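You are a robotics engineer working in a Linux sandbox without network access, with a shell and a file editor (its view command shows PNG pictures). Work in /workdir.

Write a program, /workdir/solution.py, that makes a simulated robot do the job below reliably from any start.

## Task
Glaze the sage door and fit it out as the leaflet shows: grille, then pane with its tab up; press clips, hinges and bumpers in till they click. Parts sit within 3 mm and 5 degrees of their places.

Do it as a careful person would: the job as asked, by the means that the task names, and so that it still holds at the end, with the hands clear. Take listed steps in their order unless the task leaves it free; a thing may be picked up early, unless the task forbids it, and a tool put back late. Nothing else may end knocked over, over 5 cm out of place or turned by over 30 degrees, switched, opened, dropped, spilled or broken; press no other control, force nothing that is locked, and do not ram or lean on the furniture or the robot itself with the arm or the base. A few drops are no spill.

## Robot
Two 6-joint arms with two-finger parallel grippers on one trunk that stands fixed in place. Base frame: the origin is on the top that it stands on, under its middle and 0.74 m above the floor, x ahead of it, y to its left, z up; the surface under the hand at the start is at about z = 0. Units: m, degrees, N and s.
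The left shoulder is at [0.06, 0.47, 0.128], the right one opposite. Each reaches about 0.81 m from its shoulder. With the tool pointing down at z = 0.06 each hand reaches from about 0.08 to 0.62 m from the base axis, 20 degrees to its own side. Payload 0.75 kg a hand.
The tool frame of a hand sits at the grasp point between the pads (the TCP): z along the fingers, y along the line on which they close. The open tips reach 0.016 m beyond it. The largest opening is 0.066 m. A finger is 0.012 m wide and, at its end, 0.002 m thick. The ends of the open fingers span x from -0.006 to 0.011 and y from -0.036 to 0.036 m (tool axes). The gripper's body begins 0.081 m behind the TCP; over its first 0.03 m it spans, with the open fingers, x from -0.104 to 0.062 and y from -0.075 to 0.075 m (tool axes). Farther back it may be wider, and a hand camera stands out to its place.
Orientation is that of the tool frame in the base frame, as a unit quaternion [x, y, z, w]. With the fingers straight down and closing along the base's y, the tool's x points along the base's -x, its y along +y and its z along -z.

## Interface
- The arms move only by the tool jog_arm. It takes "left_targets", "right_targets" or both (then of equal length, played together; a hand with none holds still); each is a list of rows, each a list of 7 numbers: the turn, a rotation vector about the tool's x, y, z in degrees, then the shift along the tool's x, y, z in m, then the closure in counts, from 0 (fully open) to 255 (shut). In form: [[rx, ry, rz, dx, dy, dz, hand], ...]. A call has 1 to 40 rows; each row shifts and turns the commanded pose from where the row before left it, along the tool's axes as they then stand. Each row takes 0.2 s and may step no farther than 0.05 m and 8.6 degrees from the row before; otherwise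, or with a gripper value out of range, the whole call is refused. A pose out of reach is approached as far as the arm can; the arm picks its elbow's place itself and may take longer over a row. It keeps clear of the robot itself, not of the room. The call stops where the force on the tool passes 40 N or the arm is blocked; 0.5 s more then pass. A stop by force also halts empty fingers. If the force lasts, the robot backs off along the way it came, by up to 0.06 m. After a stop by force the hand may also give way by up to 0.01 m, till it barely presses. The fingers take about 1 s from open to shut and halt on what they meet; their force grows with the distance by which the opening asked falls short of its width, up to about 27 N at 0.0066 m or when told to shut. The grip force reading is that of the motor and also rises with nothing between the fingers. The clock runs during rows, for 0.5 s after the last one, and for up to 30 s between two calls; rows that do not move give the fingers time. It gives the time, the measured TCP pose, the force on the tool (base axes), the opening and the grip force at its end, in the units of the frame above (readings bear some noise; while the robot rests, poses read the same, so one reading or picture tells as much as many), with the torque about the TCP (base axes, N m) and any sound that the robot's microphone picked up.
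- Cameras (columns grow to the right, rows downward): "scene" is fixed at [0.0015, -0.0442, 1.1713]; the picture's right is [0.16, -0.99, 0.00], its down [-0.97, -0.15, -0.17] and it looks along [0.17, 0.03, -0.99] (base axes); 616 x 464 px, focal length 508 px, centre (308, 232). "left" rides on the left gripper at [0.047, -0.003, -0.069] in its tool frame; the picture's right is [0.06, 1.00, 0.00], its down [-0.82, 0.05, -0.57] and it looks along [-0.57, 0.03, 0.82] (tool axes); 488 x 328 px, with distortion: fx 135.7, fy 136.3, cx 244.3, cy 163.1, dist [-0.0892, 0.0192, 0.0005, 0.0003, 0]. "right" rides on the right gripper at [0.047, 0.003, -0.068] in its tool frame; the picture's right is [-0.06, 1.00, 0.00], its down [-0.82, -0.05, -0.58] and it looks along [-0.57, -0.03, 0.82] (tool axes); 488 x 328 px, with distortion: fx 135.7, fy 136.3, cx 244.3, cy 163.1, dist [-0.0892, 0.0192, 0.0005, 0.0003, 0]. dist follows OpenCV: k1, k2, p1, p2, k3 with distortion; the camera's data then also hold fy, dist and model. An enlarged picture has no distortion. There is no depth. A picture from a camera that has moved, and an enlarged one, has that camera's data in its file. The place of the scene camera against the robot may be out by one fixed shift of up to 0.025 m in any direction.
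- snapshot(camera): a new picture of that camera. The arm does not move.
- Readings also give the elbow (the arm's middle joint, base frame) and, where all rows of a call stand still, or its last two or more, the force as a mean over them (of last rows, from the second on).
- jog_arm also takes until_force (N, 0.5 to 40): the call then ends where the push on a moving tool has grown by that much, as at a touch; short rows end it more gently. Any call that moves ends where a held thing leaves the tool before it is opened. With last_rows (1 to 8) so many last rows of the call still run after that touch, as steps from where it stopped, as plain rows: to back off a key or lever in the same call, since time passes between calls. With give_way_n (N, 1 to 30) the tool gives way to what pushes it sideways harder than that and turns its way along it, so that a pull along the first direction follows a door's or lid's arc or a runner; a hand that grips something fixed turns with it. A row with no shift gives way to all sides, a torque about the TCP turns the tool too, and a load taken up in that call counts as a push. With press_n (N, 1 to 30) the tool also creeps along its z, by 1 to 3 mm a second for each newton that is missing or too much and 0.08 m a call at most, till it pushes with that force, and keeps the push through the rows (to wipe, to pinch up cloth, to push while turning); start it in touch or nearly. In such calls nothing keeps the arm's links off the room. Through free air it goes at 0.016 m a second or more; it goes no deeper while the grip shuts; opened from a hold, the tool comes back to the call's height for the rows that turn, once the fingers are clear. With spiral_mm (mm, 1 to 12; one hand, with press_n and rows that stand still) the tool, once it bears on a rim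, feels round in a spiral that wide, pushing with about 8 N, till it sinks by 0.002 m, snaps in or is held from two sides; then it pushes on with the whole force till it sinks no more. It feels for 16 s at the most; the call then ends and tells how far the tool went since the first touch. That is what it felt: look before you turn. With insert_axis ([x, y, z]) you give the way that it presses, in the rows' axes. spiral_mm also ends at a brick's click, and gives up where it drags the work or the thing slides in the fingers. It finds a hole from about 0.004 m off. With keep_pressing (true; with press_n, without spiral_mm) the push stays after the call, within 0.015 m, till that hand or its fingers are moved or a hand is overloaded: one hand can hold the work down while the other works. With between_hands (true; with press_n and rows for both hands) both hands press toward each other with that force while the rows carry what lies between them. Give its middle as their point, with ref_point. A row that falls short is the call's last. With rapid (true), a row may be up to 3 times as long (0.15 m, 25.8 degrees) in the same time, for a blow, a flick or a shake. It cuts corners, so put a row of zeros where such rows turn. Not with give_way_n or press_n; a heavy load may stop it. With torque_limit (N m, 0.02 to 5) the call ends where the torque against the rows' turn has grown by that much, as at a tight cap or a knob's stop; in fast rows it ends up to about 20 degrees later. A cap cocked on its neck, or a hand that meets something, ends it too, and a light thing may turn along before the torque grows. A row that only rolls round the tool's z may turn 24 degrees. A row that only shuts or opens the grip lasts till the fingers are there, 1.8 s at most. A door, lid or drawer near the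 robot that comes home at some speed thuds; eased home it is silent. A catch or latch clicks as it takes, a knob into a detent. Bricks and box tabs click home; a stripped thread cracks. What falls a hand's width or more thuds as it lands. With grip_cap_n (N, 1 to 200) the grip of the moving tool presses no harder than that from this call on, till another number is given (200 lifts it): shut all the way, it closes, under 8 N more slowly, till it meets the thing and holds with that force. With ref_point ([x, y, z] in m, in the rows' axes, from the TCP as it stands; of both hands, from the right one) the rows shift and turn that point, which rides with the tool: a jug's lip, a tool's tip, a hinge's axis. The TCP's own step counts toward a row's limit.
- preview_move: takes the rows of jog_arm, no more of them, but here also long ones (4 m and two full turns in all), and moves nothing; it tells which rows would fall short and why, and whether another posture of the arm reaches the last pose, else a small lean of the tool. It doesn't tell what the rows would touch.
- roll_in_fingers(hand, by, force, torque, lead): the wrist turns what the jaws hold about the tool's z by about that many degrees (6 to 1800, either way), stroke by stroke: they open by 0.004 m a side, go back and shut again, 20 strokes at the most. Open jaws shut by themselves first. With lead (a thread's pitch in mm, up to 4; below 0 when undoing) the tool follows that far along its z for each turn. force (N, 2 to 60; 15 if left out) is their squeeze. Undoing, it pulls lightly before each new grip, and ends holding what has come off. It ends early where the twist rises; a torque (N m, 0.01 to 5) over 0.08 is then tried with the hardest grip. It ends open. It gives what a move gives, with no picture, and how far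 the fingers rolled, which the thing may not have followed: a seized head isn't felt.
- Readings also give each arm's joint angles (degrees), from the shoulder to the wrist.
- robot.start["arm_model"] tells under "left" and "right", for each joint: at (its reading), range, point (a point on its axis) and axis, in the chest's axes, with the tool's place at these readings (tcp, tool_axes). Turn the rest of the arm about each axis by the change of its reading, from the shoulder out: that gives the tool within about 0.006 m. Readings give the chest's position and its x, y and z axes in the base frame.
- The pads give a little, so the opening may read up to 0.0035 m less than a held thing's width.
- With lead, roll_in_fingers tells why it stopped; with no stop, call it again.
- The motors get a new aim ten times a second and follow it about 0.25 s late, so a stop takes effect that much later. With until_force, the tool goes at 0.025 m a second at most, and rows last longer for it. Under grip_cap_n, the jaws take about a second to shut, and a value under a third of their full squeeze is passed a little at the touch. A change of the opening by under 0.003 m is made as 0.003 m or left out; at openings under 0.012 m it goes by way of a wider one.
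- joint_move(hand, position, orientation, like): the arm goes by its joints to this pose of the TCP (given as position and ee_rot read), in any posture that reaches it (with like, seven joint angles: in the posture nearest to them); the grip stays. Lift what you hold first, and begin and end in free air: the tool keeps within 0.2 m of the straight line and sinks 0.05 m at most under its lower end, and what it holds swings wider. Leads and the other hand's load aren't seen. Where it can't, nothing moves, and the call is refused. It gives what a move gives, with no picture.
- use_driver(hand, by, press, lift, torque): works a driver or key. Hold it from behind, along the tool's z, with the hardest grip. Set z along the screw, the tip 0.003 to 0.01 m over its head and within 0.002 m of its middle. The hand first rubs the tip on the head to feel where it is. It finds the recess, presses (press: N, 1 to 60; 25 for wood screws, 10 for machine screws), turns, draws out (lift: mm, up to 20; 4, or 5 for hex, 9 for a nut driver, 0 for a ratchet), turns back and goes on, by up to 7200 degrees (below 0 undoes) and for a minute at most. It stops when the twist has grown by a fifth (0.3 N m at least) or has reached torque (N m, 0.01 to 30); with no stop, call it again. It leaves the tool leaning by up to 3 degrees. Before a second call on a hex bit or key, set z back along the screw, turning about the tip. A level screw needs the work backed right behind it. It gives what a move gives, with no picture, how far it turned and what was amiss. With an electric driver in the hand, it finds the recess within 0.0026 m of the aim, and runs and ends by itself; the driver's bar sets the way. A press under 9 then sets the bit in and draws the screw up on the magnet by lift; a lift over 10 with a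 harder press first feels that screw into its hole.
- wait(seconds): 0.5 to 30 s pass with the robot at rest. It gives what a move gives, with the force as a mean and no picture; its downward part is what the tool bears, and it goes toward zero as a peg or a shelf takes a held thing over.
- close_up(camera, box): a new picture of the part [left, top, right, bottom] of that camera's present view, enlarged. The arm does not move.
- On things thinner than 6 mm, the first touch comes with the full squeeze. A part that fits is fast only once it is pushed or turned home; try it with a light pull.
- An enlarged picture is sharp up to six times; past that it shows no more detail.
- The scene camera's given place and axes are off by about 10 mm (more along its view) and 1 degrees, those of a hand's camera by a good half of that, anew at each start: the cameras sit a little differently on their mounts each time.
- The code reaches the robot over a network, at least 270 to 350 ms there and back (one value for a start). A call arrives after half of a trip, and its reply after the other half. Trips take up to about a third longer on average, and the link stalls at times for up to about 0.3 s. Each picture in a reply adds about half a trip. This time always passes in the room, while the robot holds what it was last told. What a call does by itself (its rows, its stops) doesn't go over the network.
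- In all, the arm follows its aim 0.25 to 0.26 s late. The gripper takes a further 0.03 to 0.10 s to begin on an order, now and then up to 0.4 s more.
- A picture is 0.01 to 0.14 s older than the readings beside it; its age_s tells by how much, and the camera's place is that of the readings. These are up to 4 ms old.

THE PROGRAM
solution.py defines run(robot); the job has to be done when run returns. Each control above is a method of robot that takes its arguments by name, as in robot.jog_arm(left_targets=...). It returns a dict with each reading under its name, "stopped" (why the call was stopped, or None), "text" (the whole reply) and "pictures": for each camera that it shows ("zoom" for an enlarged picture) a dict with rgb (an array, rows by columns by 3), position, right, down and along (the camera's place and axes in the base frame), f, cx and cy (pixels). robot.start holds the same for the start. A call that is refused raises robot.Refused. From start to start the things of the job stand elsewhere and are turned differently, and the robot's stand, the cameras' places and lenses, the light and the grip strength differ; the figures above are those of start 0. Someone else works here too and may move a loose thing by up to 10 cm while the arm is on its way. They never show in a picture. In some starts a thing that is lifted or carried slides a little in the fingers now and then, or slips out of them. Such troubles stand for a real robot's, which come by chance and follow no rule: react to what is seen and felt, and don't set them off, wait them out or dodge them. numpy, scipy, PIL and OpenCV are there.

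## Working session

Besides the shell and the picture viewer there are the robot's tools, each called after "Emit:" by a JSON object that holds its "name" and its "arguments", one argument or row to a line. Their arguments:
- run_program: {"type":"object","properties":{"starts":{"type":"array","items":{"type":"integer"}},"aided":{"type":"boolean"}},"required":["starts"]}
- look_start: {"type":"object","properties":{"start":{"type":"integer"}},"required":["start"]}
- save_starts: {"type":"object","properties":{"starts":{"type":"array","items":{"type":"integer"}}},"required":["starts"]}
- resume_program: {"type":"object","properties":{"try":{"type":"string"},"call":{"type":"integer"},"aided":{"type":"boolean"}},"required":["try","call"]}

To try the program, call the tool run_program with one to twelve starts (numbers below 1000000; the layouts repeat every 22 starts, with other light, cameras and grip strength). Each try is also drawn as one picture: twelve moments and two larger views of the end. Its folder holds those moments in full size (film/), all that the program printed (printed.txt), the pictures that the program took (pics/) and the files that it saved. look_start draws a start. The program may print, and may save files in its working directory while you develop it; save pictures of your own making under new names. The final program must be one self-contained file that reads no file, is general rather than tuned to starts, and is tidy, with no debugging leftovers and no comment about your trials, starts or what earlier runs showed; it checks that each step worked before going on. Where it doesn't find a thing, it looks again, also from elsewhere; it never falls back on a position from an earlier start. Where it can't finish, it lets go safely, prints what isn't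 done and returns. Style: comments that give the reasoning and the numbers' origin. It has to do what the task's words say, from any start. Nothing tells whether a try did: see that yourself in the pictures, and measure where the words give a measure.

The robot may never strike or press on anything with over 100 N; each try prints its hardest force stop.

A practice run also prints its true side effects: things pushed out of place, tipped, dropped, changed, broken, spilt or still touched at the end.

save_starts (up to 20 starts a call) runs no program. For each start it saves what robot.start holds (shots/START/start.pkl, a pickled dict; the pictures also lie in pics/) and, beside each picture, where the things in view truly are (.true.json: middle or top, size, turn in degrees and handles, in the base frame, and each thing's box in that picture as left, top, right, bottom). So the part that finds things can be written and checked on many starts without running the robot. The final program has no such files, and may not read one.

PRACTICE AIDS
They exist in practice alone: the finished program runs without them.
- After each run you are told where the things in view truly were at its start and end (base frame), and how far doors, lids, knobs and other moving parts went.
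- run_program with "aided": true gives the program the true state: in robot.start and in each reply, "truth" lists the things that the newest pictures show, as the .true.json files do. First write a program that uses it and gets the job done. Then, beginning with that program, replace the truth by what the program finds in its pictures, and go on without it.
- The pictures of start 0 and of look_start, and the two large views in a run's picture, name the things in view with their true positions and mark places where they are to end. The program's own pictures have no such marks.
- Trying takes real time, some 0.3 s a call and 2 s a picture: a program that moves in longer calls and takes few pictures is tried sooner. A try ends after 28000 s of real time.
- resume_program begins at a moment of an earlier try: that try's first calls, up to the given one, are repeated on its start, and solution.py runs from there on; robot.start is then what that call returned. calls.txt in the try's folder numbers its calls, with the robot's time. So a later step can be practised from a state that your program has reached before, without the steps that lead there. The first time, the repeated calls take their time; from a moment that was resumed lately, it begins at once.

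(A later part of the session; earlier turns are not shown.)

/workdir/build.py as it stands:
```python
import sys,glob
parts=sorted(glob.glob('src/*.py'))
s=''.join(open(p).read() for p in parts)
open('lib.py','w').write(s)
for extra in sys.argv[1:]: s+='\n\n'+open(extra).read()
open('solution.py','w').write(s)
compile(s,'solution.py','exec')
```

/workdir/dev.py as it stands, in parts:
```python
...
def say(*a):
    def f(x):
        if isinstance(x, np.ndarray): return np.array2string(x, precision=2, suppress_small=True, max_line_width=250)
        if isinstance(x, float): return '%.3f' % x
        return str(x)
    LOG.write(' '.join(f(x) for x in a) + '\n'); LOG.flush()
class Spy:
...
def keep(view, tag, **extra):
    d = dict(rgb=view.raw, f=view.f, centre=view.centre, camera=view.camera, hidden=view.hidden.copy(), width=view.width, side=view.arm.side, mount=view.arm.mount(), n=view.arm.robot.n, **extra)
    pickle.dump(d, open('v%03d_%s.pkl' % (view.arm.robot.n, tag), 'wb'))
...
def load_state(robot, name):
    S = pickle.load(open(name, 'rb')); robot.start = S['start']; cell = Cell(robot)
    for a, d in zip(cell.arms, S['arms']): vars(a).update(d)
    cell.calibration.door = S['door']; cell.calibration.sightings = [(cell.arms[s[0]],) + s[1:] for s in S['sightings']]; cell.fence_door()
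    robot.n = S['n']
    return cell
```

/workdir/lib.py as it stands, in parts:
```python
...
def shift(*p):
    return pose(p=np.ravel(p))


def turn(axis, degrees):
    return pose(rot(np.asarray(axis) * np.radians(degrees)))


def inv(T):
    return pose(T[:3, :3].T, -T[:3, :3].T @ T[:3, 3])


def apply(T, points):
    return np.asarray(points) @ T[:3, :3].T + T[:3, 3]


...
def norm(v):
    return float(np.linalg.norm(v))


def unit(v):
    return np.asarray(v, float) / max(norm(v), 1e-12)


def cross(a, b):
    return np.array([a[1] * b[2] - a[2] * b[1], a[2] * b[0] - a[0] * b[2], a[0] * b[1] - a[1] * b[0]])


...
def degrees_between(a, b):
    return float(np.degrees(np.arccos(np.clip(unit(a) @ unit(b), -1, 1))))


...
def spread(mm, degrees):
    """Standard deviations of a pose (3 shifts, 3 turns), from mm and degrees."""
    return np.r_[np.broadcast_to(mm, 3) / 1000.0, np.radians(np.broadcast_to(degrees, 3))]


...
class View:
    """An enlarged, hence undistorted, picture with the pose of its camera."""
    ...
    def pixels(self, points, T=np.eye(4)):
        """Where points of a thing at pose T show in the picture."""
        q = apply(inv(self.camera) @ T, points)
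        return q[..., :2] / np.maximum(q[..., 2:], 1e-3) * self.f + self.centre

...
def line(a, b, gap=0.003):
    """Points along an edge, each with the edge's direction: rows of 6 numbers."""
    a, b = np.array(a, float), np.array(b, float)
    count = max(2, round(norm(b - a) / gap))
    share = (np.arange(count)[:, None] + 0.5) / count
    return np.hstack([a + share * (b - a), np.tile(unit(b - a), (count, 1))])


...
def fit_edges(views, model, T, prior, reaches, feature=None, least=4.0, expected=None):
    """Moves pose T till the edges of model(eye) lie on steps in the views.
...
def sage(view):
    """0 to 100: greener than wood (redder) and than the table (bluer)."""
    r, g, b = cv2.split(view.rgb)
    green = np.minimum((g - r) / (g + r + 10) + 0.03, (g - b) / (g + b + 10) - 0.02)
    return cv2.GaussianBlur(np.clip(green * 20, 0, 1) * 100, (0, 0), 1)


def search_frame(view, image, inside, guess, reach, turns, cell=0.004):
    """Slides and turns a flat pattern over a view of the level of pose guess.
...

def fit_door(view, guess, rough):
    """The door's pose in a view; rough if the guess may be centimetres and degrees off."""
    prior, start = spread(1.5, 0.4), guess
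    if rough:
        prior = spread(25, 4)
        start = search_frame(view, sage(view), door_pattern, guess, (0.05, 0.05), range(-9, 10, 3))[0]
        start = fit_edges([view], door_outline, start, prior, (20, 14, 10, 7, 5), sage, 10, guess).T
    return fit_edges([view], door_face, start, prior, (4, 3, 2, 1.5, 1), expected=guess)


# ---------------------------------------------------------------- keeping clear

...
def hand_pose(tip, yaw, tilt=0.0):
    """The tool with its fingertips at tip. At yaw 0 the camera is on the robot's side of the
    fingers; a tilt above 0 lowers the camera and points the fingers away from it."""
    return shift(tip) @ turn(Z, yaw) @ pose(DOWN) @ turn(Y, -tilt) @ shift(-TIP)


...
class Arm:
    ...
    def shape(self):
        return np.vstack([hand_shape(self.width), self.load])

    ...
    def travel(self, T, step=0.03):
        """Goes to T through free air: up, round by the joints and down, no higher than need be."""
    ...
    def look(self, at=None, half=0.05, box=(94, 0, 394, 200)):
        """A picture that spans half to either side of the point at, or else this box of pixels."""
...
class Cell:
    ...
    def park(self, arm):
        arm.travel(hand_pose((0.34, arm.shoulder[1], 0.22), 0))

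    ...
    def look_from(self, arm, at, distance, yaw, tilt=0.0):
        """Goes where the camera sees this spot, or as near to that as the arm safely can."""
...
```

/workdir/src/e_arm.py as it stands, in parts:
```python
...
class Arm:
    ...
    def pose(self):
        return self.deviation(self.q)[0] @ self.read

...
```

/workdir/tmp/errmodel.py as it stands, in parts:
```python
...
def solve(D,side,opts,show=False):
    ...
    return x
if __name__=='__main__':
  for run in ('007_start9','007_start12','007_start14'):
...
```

```bash
cd /workdir; cat runs/011_start16/log.txt; head -20 runs/011_start16/mycalls.txt | cut -c1-260; tail -3 runs/011_start16/calls.txt | cut -c1-300
```

```text
door left 18 share 0.998 489 mm [ 3.33  0.13 -1.75] deg [ 0.41 -0.99  1.59]
door left 20 share 0.990 477 mm [ 0.23  0.62 -0.08] deg [ 0.01 -0.05  0.01]
door left 22 share 0.980 401 mm [0.23 0.23 0.45] deg [-0.21  0.42  0.07]
door left 24 share 1.000 323 mm [ 0.32  0.85 -0.33] deg [ 0.07 -0.03 -0.  ]
door left 26 share 0.981 253 mm [-0.31  0.07 -0.06] deg [-0.04 -0.04  0.05]
door left 28 share 0.955 400 mm [-0.07  0.41 -0.28] deg [0.09 0.01 0.03]
door left 30 share 0.997 315 mm [-0.08  0.42  0.29] deg [-0.11 -0.05  0.03]
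door left 32 share 0.975 383 mm [0.94 0.82 0.84] deg [-0.1  -0.16  0.09]
door left 34 share 0.992 364 mm [ 0.45 -0.16 -0.19] deg [-0.01  0.12  0.03]
door right 37 share 0.996 488 mm [-2.87 -4.09 -5.56] deg [-1.51 -0.15  3.53]
door right 39 share 0.998 402 mm [ 0.09 -0.14 -0.06] deg [-0.02  0.06  0.02]
door right 41 share 0.988 317 mm [ 0.23 -0.29  0.18] deg [ 0.13 -0.01 -0.08]
door right 43 share 0.997 350 mm [ 0.12  0.04 -0.06] deg [-0.18 -0.12 -0.06]
door right 45 share 0.997 311 mm [-0.12 -0.21 -0.01] deg [-0.04 -0.09 -0.05]
door right 47 share 0.585 214 mm [ 0.9  -7.38  0.48] deg [ 1.25 -0.5  -0.31]
door right 49 share 0.670 177 mm [ -5.24   1.31 -16.04] deg [-0.44  4.85  0.4 ]
door right 51 share 0.728 249 mm [ 1.48 -0.56 -3.65] deg [-0.76 -0.5   0.12]
door right 53 share 0.976 441 mm [ 0.33 -0.64  0.11] deg [ 0.06  0.27 -0.02]
door right 55 share 1.000 475 mm [ 0.03 -0.   -0.22] deg [-0.04  0.01  0.03]
door right 57 share 0.998 471 mm [ 0.09  0.   -0.28] deg [-0.06 -0.02  0.03]
door right 59 share 0.997 318 mm [-0.37 -0.11  0.25] deg [ 0.05 -0.03 -0.02]
left [-0.16 -0.29 -0.08  0.49  0.46 -1.6  -0.   -0.02  0.11 -0.11] [ 0.64  1.1  -0.41] [ 1.18  0.73 -5.95] [ 0.69  0.77 -0.61]
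right [ 0.12 -0.17 -0.16  0.61 -0.89  3.59 -0.02  0.03 -0.02 -0.  ] [-0.64 -1.1  -0.9 ] [ 2.63 -3.41 -4.44] [-0.22  0.42  0.19]
[335.16  95.82  50.  ] 0.119
saved at 60
1 jog_arm {'left_targets': 15} t=3.7 p=[0.3433, 0.4705, 0.2339] F=[3.9, 0.6, 2.0] w=0.066 g=0.0 stop=None {'left_mean force': [3.1, 0.02, 1.54], 'right_mean force': [-0.34, -0.22, 0.02], "left joints allow a turn about the tool's z of": [170.0, -170.0]}
2 jog_arm {'left_targets': 1} t=5.2 p=[0.3431, 0.4707, 0.233] F=[3.3, 0.4, 1.4] w=0.034 g=0.1 stop=None {'left_mean force': [3.45, -0.15, 1.38], 'right_mean force': [0.02, 0.03, -0.07], "left joints allow a turn about the tool's z of": [170.0, -170.0]}
3 close_up {'camera': 'left', 'box': [199, 110, 289, 170]} 
4 jog_arm {'left_targets': 1} t=7.0 p=[0.3429, 0.4706, 0.2329] F=[2.2, -0.8, 1.1] w=0.012 g=0.0 stop=None {'left_mean force': [3.08, 0.15, 1.24], 'right_mean force': [0.02, 0.1, -0.11], "left joints allow a turn about the tool's z of": [170.0, -170.0]}
5 close_up {'camera': 'left', 'box': [203, 112, 285, 167]} 
6 jog_arm {'left_targets': 1} t=9.2 p=[0.3428, 0.4704, 0.2329] F=[3.1, 0.6, 1.8] w=0.066 g=0.1 stop=None {'left_mean force': [2.42, -0.23, 0.82], 'right_mean force': [0.35, -0.01, 0.0], "left joints allow a turn about the tool's z of": [170.0, -170.0]}
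7 close_up {'camera': 'left', 'box': [174, 100, 314, 194]} 
8 jog_arm {'right_targets': 14} t=13.5 p=[0.3435, -0.4704, 0.2332] F=[2.5, 0.1, 1.8] w=0.066 g=0.1 stop=None {'left_mean force': [2.11, -0.12, 0.45], 'right_mean force': [3.32, -0.18, 1.45], "right joints allow a turn about the tool's z of": [170.0, -170.0]}
9 jog_arm {'right_targets': 1} t=14.9 p=[0.3432, -0.47, 0.233] F=[4.1, 0.2, 2.0] w=0.034 g=0.0 stop=None {'left_mean force': [1.99, -0.08, 0.8], 'right_mean force': [2.99, -0.05, 1.26], "right joints allow a turn about the tool's z of": [170.0, -170.0]}
10 close_up {'camera': 'right', 'box': [199, 110, 289, 170]} 
11 jog_arm {'right_targets': 1} t=16.9 p=[0.3428, -0.4703, 0.2335] F=[2.7, 0.0, 1.2] w=0.012 g=0.0 stop=None {'left_mean force': [2.56, -0.13, 0.75], 'right_mean force': [2.98, 0.13, 1.31], "right joints allow a turn about the tool's z of": [170.0, -170.0]}
12 close_up {'camera': 'right', 'box': [203, 112, 285, 167]} 
13 jog_arm {'right_targets': 1} t=19.4 p=[0.3428, -0.4703, 0.2334] F=[2.5, -0.3, 1.9] w=0.0653 g=0.0 stop=None {'left_mean force': [2.35, 0.25, 0.47], 'right_mean force': [2.59, 0.04, 0.91], "right joints allow a turn about the tool's z of": [170.0, -170.0]}
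14 close_up {'camera': 'right', 'box': [174, 100, 314, 194]} 
15 jog_arm {'left_targets': 18} t=24.4 p=[0.3212, 0.0679, 0.2629] F=[-3.7, 5.8, -3.3] w=0.066 g=0.0 stop=None {'left_mean force': [-3.55, 5.24, -3.43], 'right_mean force': [2.22, 0.06, 0.56], "left joints allow a turn about the tool's z of": [200.0, -140.0]}
16 close_up {'camera': 'left', 'box': [64, 0, 424, 242]} 
17 jog_arm {'left_targets': 7} t=27.2 p=[0.3582, 0.1443, 0.2086] F=[3.7, -4.5, 1.4] w=0.066 g=0.1 stop=None {'left_mean force': [3.9, -4.38, 1.26], 'right_mean force': [2.05, 0.18, 0.39], "left joints allow a turn about the tool's z of": [200.0, -140.0]}
18 close_up {'camera': 'left', 'box': [94, 0, 394, 200]} 
19 jog_arm {'left_targets': 8} t=30.3 p=[0.3297, 0.1557, 0.1854] F=[3.0, -4.1, 1.1] w=0.066 g=0.0 stop=None {'left_mean force': [3.39, -4.16, 1.11], 'right_mean force': [1.77, 0.58, 0.85], "left joints allow a turn about the tool's z of": [170.0, -170.0]}
20 close_up {'camera': 'left', 'box': [94, 0, 394, 200]} 
58 122.1 s jog_arm
59 122.4 s close_up
60 127.7 s jog_arm
```

View /workdir/runs/011_start16/film.png

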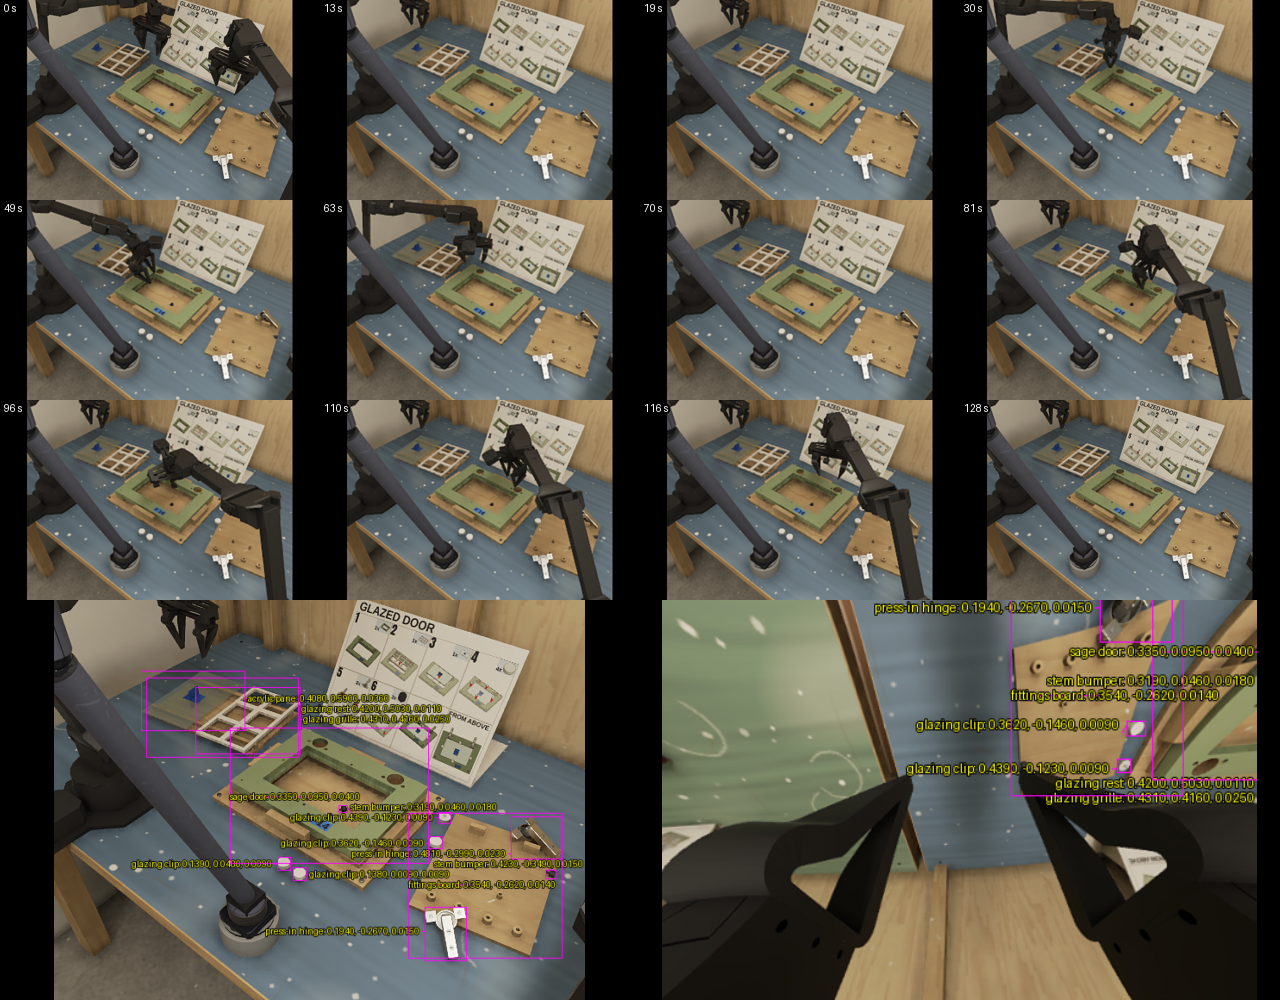

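```bash
cd /workdir && python3 - <<'E'
p='/workdir/src/c_door.py'; s=open(p).read()
a=s.index('def fit_door')
s=s[:a]+'''def fit_door(view, guess, rough):
    """The door's pose in a view; rough if the guess may be centimetres and degrees off."""
    fit = fit_edges([view], door_face, guess, spread(1.5, 0.4), (4, 3, 2, 1.5, 1))
    if rough and fit.share < 0.93:
        prior = spread(25, 4)
        for start in (guess, search_frame(view, sage(view), door_pattern, guess, (0.05, 0.05), range(-9, 10, 3))[0]):
            start = fit_edges([view], door_outline, start, prior, (20, 14, 10, 7, 5), sage, 10, guess).T
            other = fit_edges([view], door_face, start, prior, (4, 3, 2, 1.5, 1), expected=guess)
            fit = max(fit, other, key=lambda f: f.share)
    return fit
'''
open(p,'w').write(s)
E
cat > exp2.py <<'E'
def run(robot):
    robot=Spy(robot)
    try:
        cell=load_state(robot,'/workdir/runs/011_start16/state.pkl')
        R,L=cell.right,cell.left
        for name,at,half,views in (
            ('hingeA',(.194,-.267,.015),.06,[(.07,y,0) for y in (-52,38,128,-142)]+[(.10,-52,50),(.10,38,50),(.10,128,45),(.10,-100,50)]),
            ('clip',(.138,.009,.009),.025,[(.06,90,0),(.06,130,0),(.09,90,50)]),
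            ('bumper',(.423,-.349,.015),.02,[(.055,-67,0),(.055,23,0),(.055,113,0),(.08,-67,45),(.08,23,45)]),
            ('clipup',(.439,-.123,.009),.025,[(.06,20,0),(.06,-60,0),(.09,40,50)]),
            ('hingeB',(.481,-.299,.023),.06,[(.07,-12,0),(.07,78,0),(.07,-102,0),(.10,-12,45)]),
            ):
            for d,yaw,tilt in views:
                try:
                    cell.look_from(R,np.array(at),d,yaw,tilt); keep(R.look(np.array(at),half),name,at=at)
                except Trouble as e: say(name,d,yaw,tilt,e)
        cell.park(R)
        for name,at,half,views in (('grille',(.431,.416,.025),.13,[(.14,7,0),(.12,97,0),(.14,7,45)]),('pane',(.408,.59,.036),.13,[(.14,7,0),(.12,97,0)]),('tab',(.408,.59,.036),.04,[(.06,7,0),(.06,97,0),(.1,7,50),(.1,70,50)])):
            for d,yaw,tilt in views:
                try:
                    cell.look_from(L,np.array(at),d,yaw,tilt); keep(L.look(np.array(at),half),name,at=at)
                except Trouble as e: say(name,d,yaw,tilt,e)
        for yaw in (90,0):
            R.travel(hand_pose((.3,-.1,.14),yaw))
            L.travel(hand_pose((.3,.16,.2),-90,80))
            keep(L.look(apply(R.pose,(0,0,-.07)),.11),'hand',tool=R.pose)
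    except Exception: say(traceback.format_exc()); print(traceback.format_exc()[-600:])
E
python3 build.py dev.py exp2.py
cat > vw.py <<'E'
import pickle,glob,sys; sys.path[:0]=['/workdir']
from lib import *
from PIL import Image,ImageDraw
np.set_printoptions(precision=2,suppress=True,linewidth=200)
class _A:
    def __init__(s,m,side): s.m=m; s.side=side
    def mount(s): return s.m
def load(f):
    d=pickle.load(open(f,'rb')); v=View(dict(rgb=d['rgb'],f=d['f'],cx=d['centre'][0]+.5,cy=d['centre'][1]+.5),d['camera'])
    v.hidden=d['hidden']; v.raw=d['rgb']; v.d=d; v.width=d['width']; v.arm=_A(d['mount'],d['side']); v.name=f.split('/')[-1][:-4]; v.tool=v.camera@inv(d['mount']); return v
def loads(pat): return [load(f) for f in sorted(glob.glob(pat))]
def draw(v,marks=(),k=1,gamma=1,label=None):
    im=(255*(v.raw/255.)**gamma).astype(np.uint8); im=cv2.resize(im,None,fx=k,fy=k,interpolation=cv2.INTER_CUBIC)
    for uv,c in marks:
        for p in np.atleast_2d(uv):
            p=(p+.5)*k-.5
            if abs(p).max()<5000: cv2.circle(im,(int(round(p[0]*8)),int(round(p[1]*8))),7,c,-1,cv2.LINE_AA,3)
    cv2.putText(im,label or v.name,(3,13),0,.45,(255,255,0),1,cv2.LINE_AA); return im
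def sheet(ims,cols,out='/workdir/tmp/a.png',scale=1):
    h=max(i.shape[0] for i in ims); w=max(i.shape[1] for i in ims); rows=-(-len(ims)//cols)
    S=np.zeros((rows*h,cols*w,3),np.uint8)
    for n,i in enumerate(ims):
        if i.ndim==2: i=np.dstack([i]*3)
        S[n//cols*h:n//cols*h+i.shape[0],n%cols*w:n%cols*w+i.shape[1]]=i
    if scale!=1: S=cv2.resize(S,None,fx=scale,fy=scale,interpolation=cv2.INTER_AREA)
    Image.fromarray(S).save(out)
if __name__=='__main__':
    sheet([draw(v,gamma=float(sys.argv[4]) if len(sys.argv)>4 else 1) for v in loads(sys.argv[1])],int(sys.argv[2]),scale=float(sys.argv[3]) if len(sys.argv)>3 else 1)
E
```

```text
(no output)
```

Emit:
{"name": "resume_program", "arguments": {
  "try": "011_start16",
  "call": 60
}}

```text
start 16: the program ran to its end; ended at 331 s after 74 calls; force stops 0; side effects: none; picture: runs/012_start16/film.png
truly, at the start (base frame, m): glazing grille middle [0.431, 0.416, 0.025], turned 7.0 degrees; acrylic pane middle [0.408, 0.59, 0.036], turned 7.0 degrees; glazing clip middle [0.138, 0.009, 0.009], turned 99.0 degrees; glazing clip middle [0.362, -0.146, 0.009], turned -3.0 degrees; glazing clip middle [0.139, 0.048, 0.009], turned -94.0 degrees; glazing clip middle [0.439, -0.123, 0.009], turned 74.0 degrees; press-in hinge middle [0.194, -0.267, 0.015], turned 128.0 degrees; press-in hinge middle [0.481, -0.299, 0.023], turned 168.0 degrees; stem bumper middle [0.423, -0.349, 0.015], turned -157.0 degrees; stem bumper middle [0.319, 0.046, 0.018], turned -29.0 degrees; sage door middle [0.335, 0.095, 0.04], turned -90.0 degrees; fittings board middle [0.354, -0.262, 0.014], turned -80.0 degrees; leaflet middle [0.653, 0.089, 0.133], turned -90.0 degrees; glazing rest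 middle [0.42, 0.503, 0.011], turned -83.0 degrees
truly, at the end (base frame, m): glazing grille middle [0.431, 0.416, 0.025], turned 7.0 degrees; acrylic pane middle [0.408, 0.59, 0.036], turned 7.0 degrees; glazing clip middle [0.138, 0.009, 0.009], turned 99.0 degrees; glazing clip middle [0.362, -0.146, 0.009], turned -3.0 degrees; glazing clip middle [0.139, 0.048, 0.009], turned -94.0 degrees; glazing clip middle [0.439, -0.123, 0.009], turned 74.0 degrees; press-in hinge middle [0.194, -0.267, 0.015], turned 128.0 degrees; press-in hinge middle [0.481, -0.299, 0.023], turned 168.0 degrees; stem bumper middle [0.423, -0.349, 0.015], turned -157.0 degrees; stem bumper middle [0.319, 0.046, 0.018], turned -29.0 degrees; sage door middle [0.335, 0.095, 0.04], turned -90.0 degrees; fittings board middle [0.354, -0.262, 0.014], turned -80.0 degrees; leaflet middle [0.653, 0.089, 0.133], turned -90.0 degrees; glazing rest middle [0.42, 0.503, 0.011], turned -83.0 degrees
```

```bash
cd /workdir; cat runs/012_start16/log.txt; ls runs/012_start16 | tr '\n' ' '; python3 vw.py 'runs/012_start16/v*hinge*.pkl' 3
```

```text
clipup 0.090 40 50 the right arm can't look there
calls.txt film film.png log.txt mycalls.txt pics printed.txt solution.py v062_hingeA.pkl v064_hingeA.pkl v066_hingeA.pkl v068_hingeA.pkl v071_hingeA.pkl v073_hingeA.pkl v075_hingeA.pkl v078_hingeA.pkl v080_clip.pkl v083_clip.pkl v085_clip.pkl v087_bumper.pkl v089_bumper.pkl v091_bumper.pkl v093_bumper.pkl v095_bumper.pkl v097_clipup.pkl v099_clipup.pkl v101_hingeB.pkl v103_hingeB.pkl v106_hingeB.pkl v108_hingeB.pkl v111_grille.pkl v113_grille.pkl v115_grille.pkl v117_pane.pkl v119_pane.pkl v121_tab.pkl v123_tab.pkl v125_tab.pkl v127_tab.pkl v131_hand.pkl v134_hand.pkl 
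```

View /workdir/tmp/a.png

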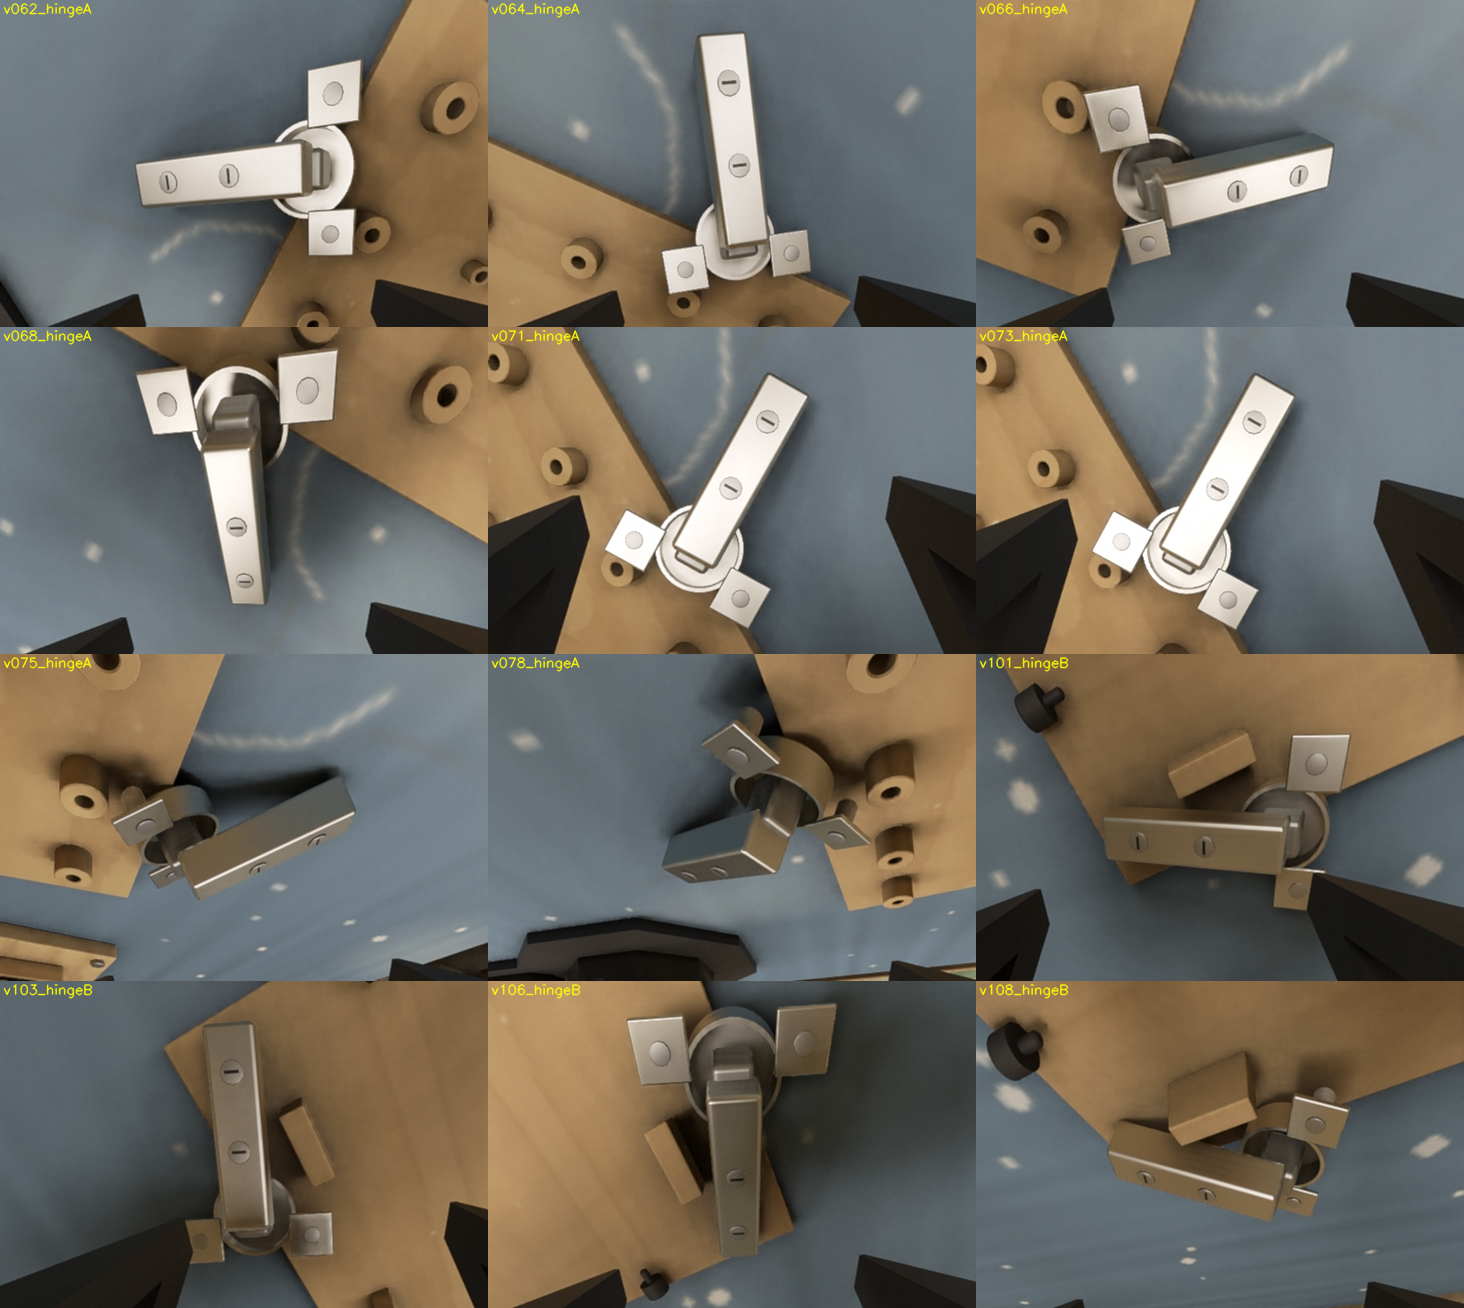

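```bash
cd /workdir && python3 - <<'E'
from vw import *
V=[v for v in loads('runs/012_start16/v*.pkl') if 'hinge' not in v.name]
sheet([draw(v) for v in V if v.name[5:] in('clip','bumper','clipup')],4,'tmp/a.png',.75)
sheet([draw(v,gamma=.5 if 'hand' in v.name else 1) for v in V if v.name[5:] not in('clip','bumper','clipup')],3,'tmp/b.png')
E
```

```text
(no output)
```

View /workdir/tmp/a.png

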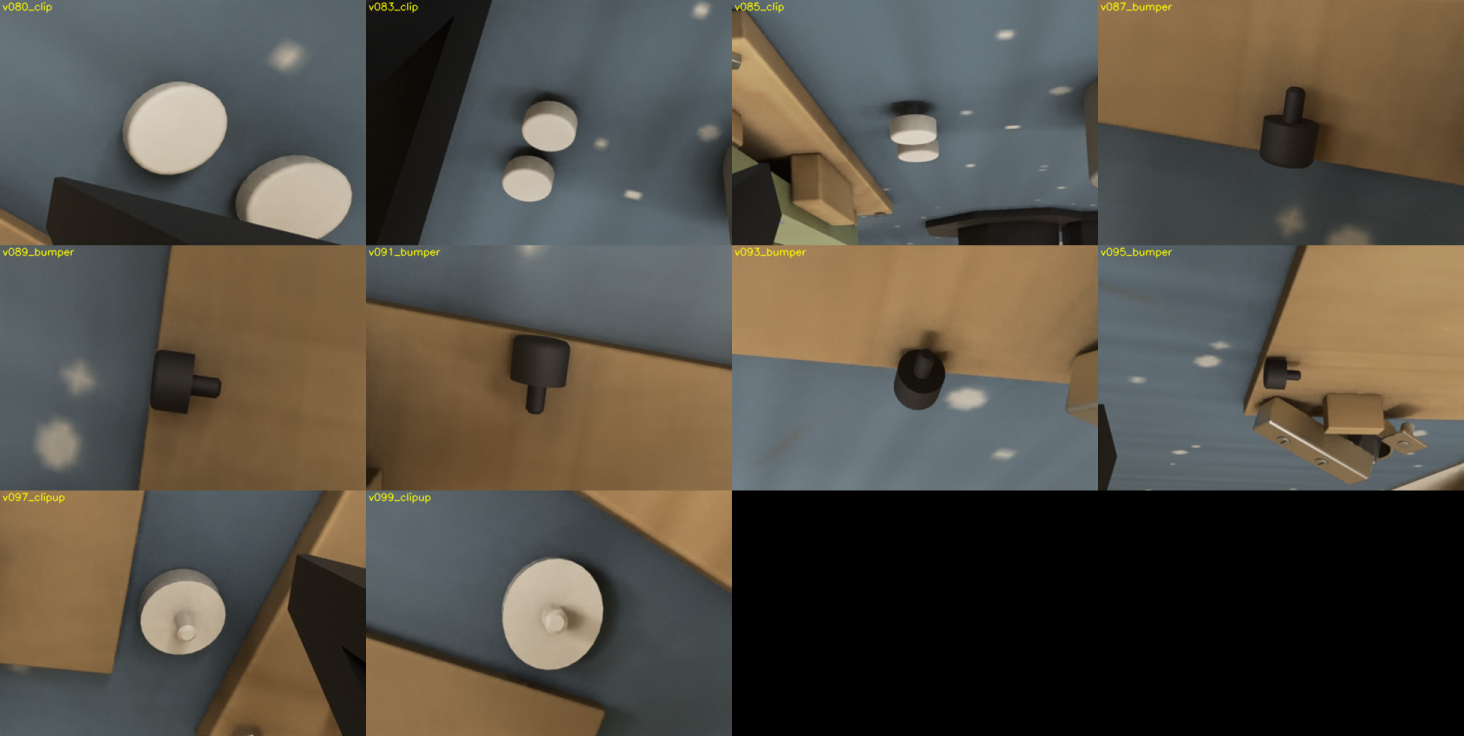

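View /workdir/tmp/b.png

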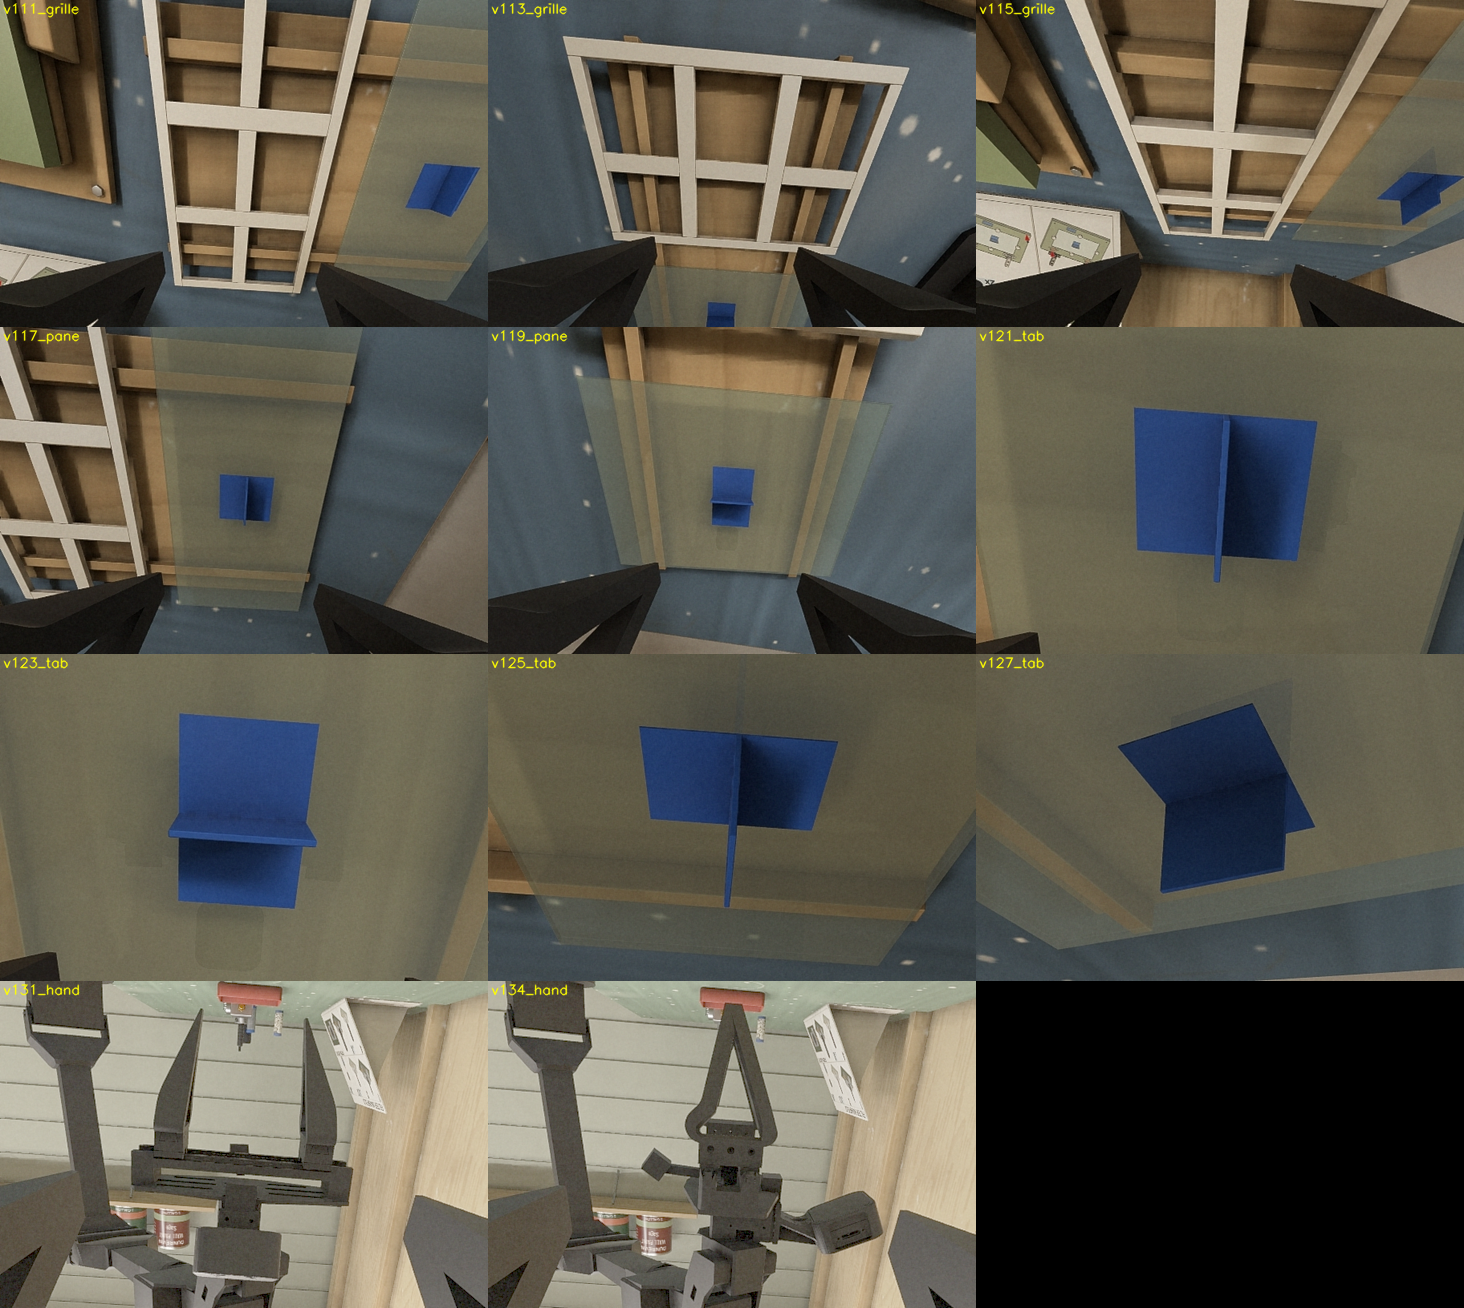

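```bash
cd /workdir && cat >> vw.py <<'E'
def rect(v,T,xr,yr,k=4,gamma=1,grid=10):
    """plane z=0 of pose T; x to the right, y down; k px per mm"""
    x,y=np.meshgrid(np.arange(xr[0],xr[1],1/k),np.arange(yr[0],yr[1],1/k)); uv=v.pixels(np.dstack([x,y,0*x])/1000,T).astype(np.float32)
    im=cv2.remap((255*(v.raw/255.)**gamma).astype(np.uint8),uv[...,0],uv[...,1],cv2.INTER_CUBIC); o=im.copy()
    for a in range(-(-xr[0]//grid)*grid,xr[1],grid): cv2.line(o,(int((a-xr[0])*k),0),(int((a-xr[0])*k),9999),(255,0,0) if a==0 else (0,255,255),1); cv2.putText(im,str(a),(int((a-xr[0])*k)+1,10),0,.3,(255,255,0)); cv2.putText(o,str(a),(int((a-xr[0])*k)+1,10),0,.3,(255,255,0))
    for a in range(-(-yr[0]//grid)*grid,yr[1],grid): cv2.line(o,(0,int((a-yr[0])*k)),(9999,int((a-yr[0])*k)),(255,0,0) if a==0 else (0,255,255),1); cv2.putText(im,str(a),(0,int((a-yr[0])*k)),0,.3,(255,255,0)); cv2.putText(o,str(a),(0,int((a-yr[0])*k)),0,.3,(255,255,0))
    return cv2.addWeighted(im,.7,o,.3,0)
E
python3 - <<'E'
from vw import *
a,b=loads('runs/012_start16/v*hand.pkl')
print(apply(inv(a.d['tool']),a.camera[:3,3]),apply(inv(b.d['tool']),b.camera[:3,3]))
sheet([rect(b,b.d['tool']@pose(np.c_[X,Z,-Y]),(-120,80),(-170,30),3.5,.5),rect(a,a.d['tool']@pose(np.c_[Y,Z,X]),(-100,100),(-170,30),3.5,.5)],2)
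E
```

```text
[-0.36  0.   -0.02] [ 0.    0.36 -0.02]
```

View /workdir/tmp/a.png

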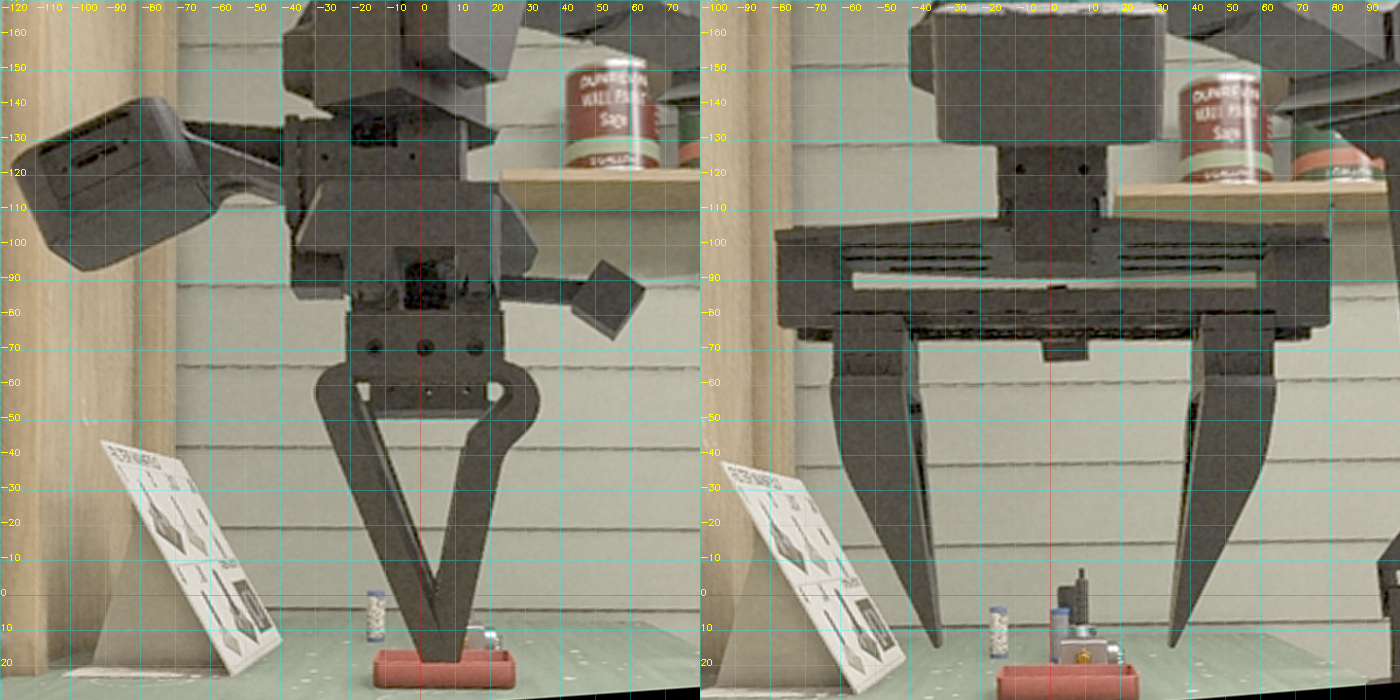

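```bash
cd /workdir && cat >> vw.py <<'E'
def tri(pairs):
    A=np.zeros((3,3)); b=np.zeros(3); rays=[]
    for v,p in pairs:
        d=unit(v.camera[:3,:3]@np.r_[(np.array(p)-v.centre)/v.f,1]); M=np.eye(3)-np.outer(d,d); A+=M; b+=M@v.camera[:3,3]
    P=np.linalg.solve(A,b); return P,[round(norm(v.pixels(P)-p),1) for v,p in pairs]
E
python3 - <<'E'
from vw import *
V=loads('runs/012_start16/v*hingeA.pkl')
s1,e=tri([(V[0],(168,183)),(V[1],(240,82)),(V[2],(323,175)),(V[3],(244,254)),(V[4],(279,94))]); print(s1*1e3,e)
s2,e=tri([(V[0],(229,176)),(V[1],(251,165)),(V[2],(261,191)),(V[3],(236,200)),(V[4],(242,161))]); print(s2*1e3,e)
r1,e=tri([(V[0],(333,93)),(V[1],(303,253)),(V[2],(171,243)),(V[3],(167,77)),(V[4],(252,271))]); print(r1*1e3,e)
r2,e=tri([(V[0],(331,234)),(V[1],(197,270)),(V[2],(142,119)),(V[3],(307,63)),(V[4],(146,213))]); print(r2*1e3,e)
print(norm(s1-s2),norm(r1-r2))
x=unit(s1-s2); y=unit(r1-r2); z=unit(cross(x,y)); 
if z[2]<0: y=-y; z=-z
y=cross(z,x); T=pose(np.c_[x,y,z],(r1+r2)/2)@shift(.0095,0,0)
print(apply(inv(T),[s1,s2,r1,r2])*1e3, degrees_between(z,Z))
np.save('tmp/hingeA.npy',T)
zs=apply(inv(T),s1)[2]
sheet([rect(V[4],T,(-25,75),(-40,40),7),rect(V[4],T@shift(0,0,zs-.0005),(-25,75),(-40,40),7),rect(V[6],T@shift(0,.008,0)@pose(np.c_[X,-Z,Y]),(-25,75),(-40,40),7),rect(V[6],T@shift(0,-.008,0)@pose(np.c_[X,-Z,Y]),(-25,75),(-40,40),7)],2)
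print(apply(inv(T),V[6].camera[:3,3]))
E
```

```text
[ 169.93 -285.36   21.94] [0.8, 0.7, 0.6, 0.3, 0.3]
[ 187.77 -268.53   31.16] [0.9, 0.9, 0.7, 0.1, 0.5]
[ 205.07 -227.13   17.26] [1.2, 0.8, 0.4, 0.9, 0.7]
[ 234.35 -263.8    27.73] [1.2, 0.5, 0.6, 0.9, 0.5]
0.02620763223561743 0.04808507771625539
[[ 50.22   0.08  22.45]
 [ 24.01   0.08  22.45]
 [ -9.46 -24.04  -0.  ]
 [ -9.54  24.04  -0.  ]] 24.42305294176515
[-0.    0.17  0.08]
```

View /workdir/tmp/a.png

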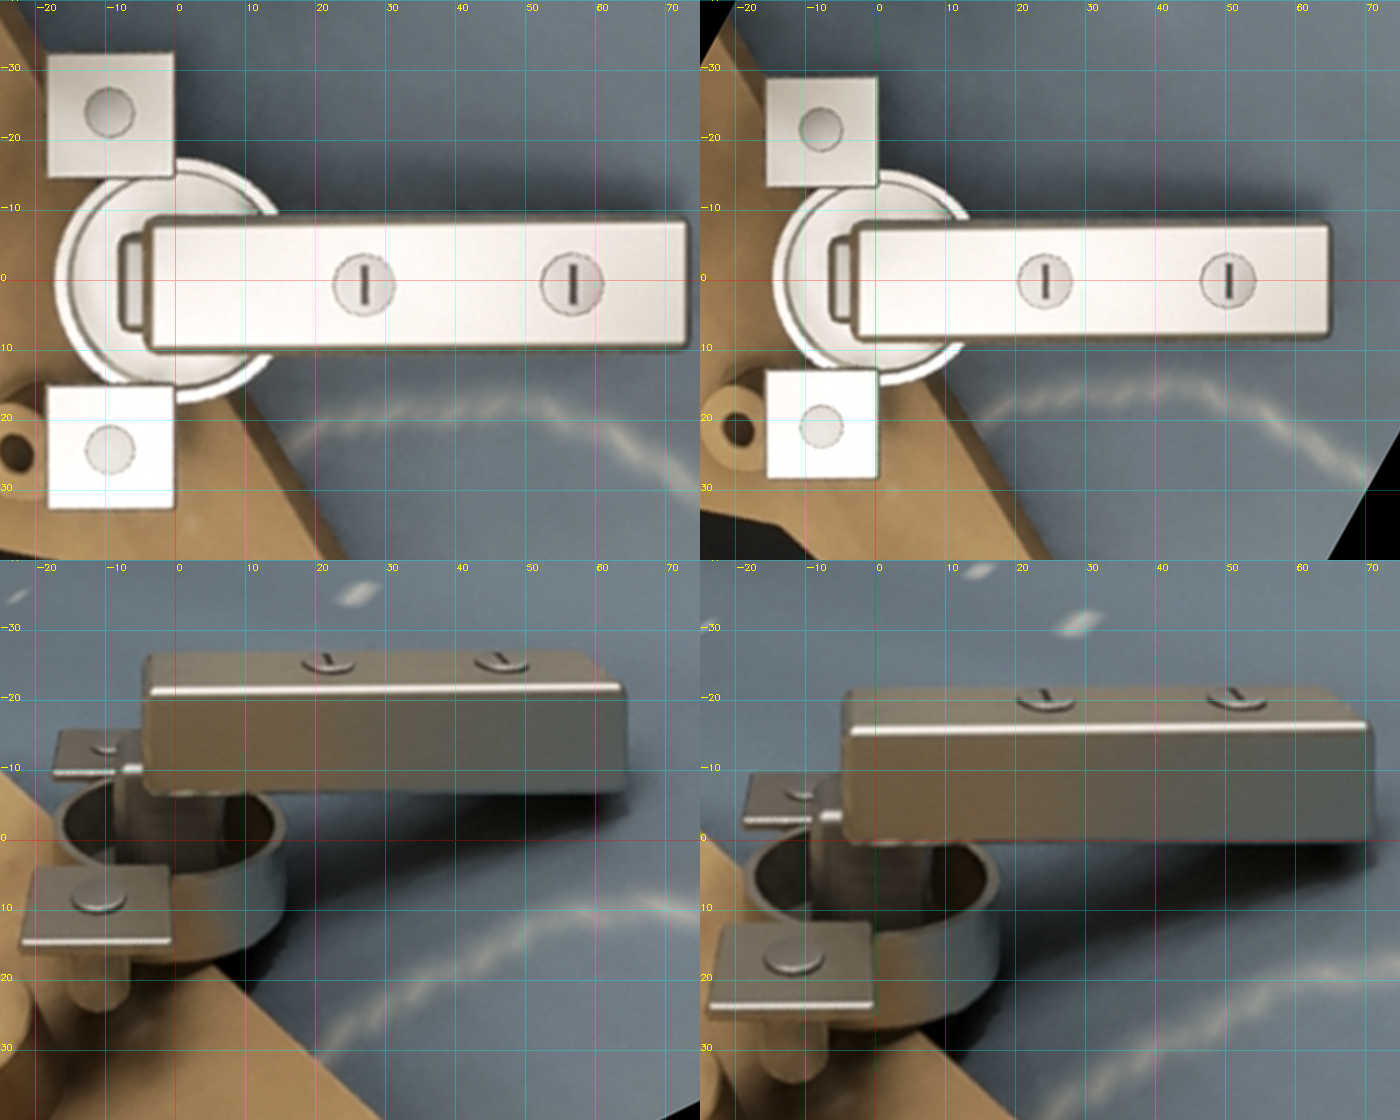

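```bash
cd /workdir && python3 - <<'E'
from vw import *
G=loads('runs/012_start16/v*grille.pkl'); Tb=loads('runs/012_start16/v*tab.pkl'); P=loads('runs/012_start16/v*pane.pkl')
T=shift(.431,.416,.029)@turn(Z,7); Tp=shift(.408,.590,.025)@turn(Z,7)
a=rect(G[1],T,(-125,125),(-80,80),4); 
b=rect(Tb[0],Tp,(-25,25),(-30,30),8,grid=5); c=rect(Tb[1],Tp@pose(np.c_[X,-Z,Y]),(-25,25),(-35,5),8,grid=5)
d=rect(P[1],Tp,(-125,125),(-80,80),4)
S=np.zeros((1280,1400,3),np.uint8); S[:640,:1000]=a; S[640:,:1000]=d; S[:480,1000:]=b; S[500:820,1000:]=c
sheet([S],1)
for pts in ([(Tb[0],(158,81)),(Tb[1],(331,71))],[(Tb[0],(341,95)),(Tb[1],(307,254))],[(Tb[0],(158,81)),(Tb[2],(151,73))],[(Tb[0],(341,95)),(Tb[2],(349,88))],[(Tb[0],(241,254)),(Tb[2],(239,252))]):
    p,e=tri(pts); print(apply(inv(Tp),p)*1e3,e)
E
```

```text
[-19.07 -22.95   9.78] [5.1, 5.3]
[-19.75  21.59  11.44] [6.6, 5.6]
[-17.97 -23.61  -0.26] [0.7, 0.7]
[-18.3   24.41  -0.46] [1.2, 1.3]
[17.61  0.93 25.  ] [0.6, 0.5]
```

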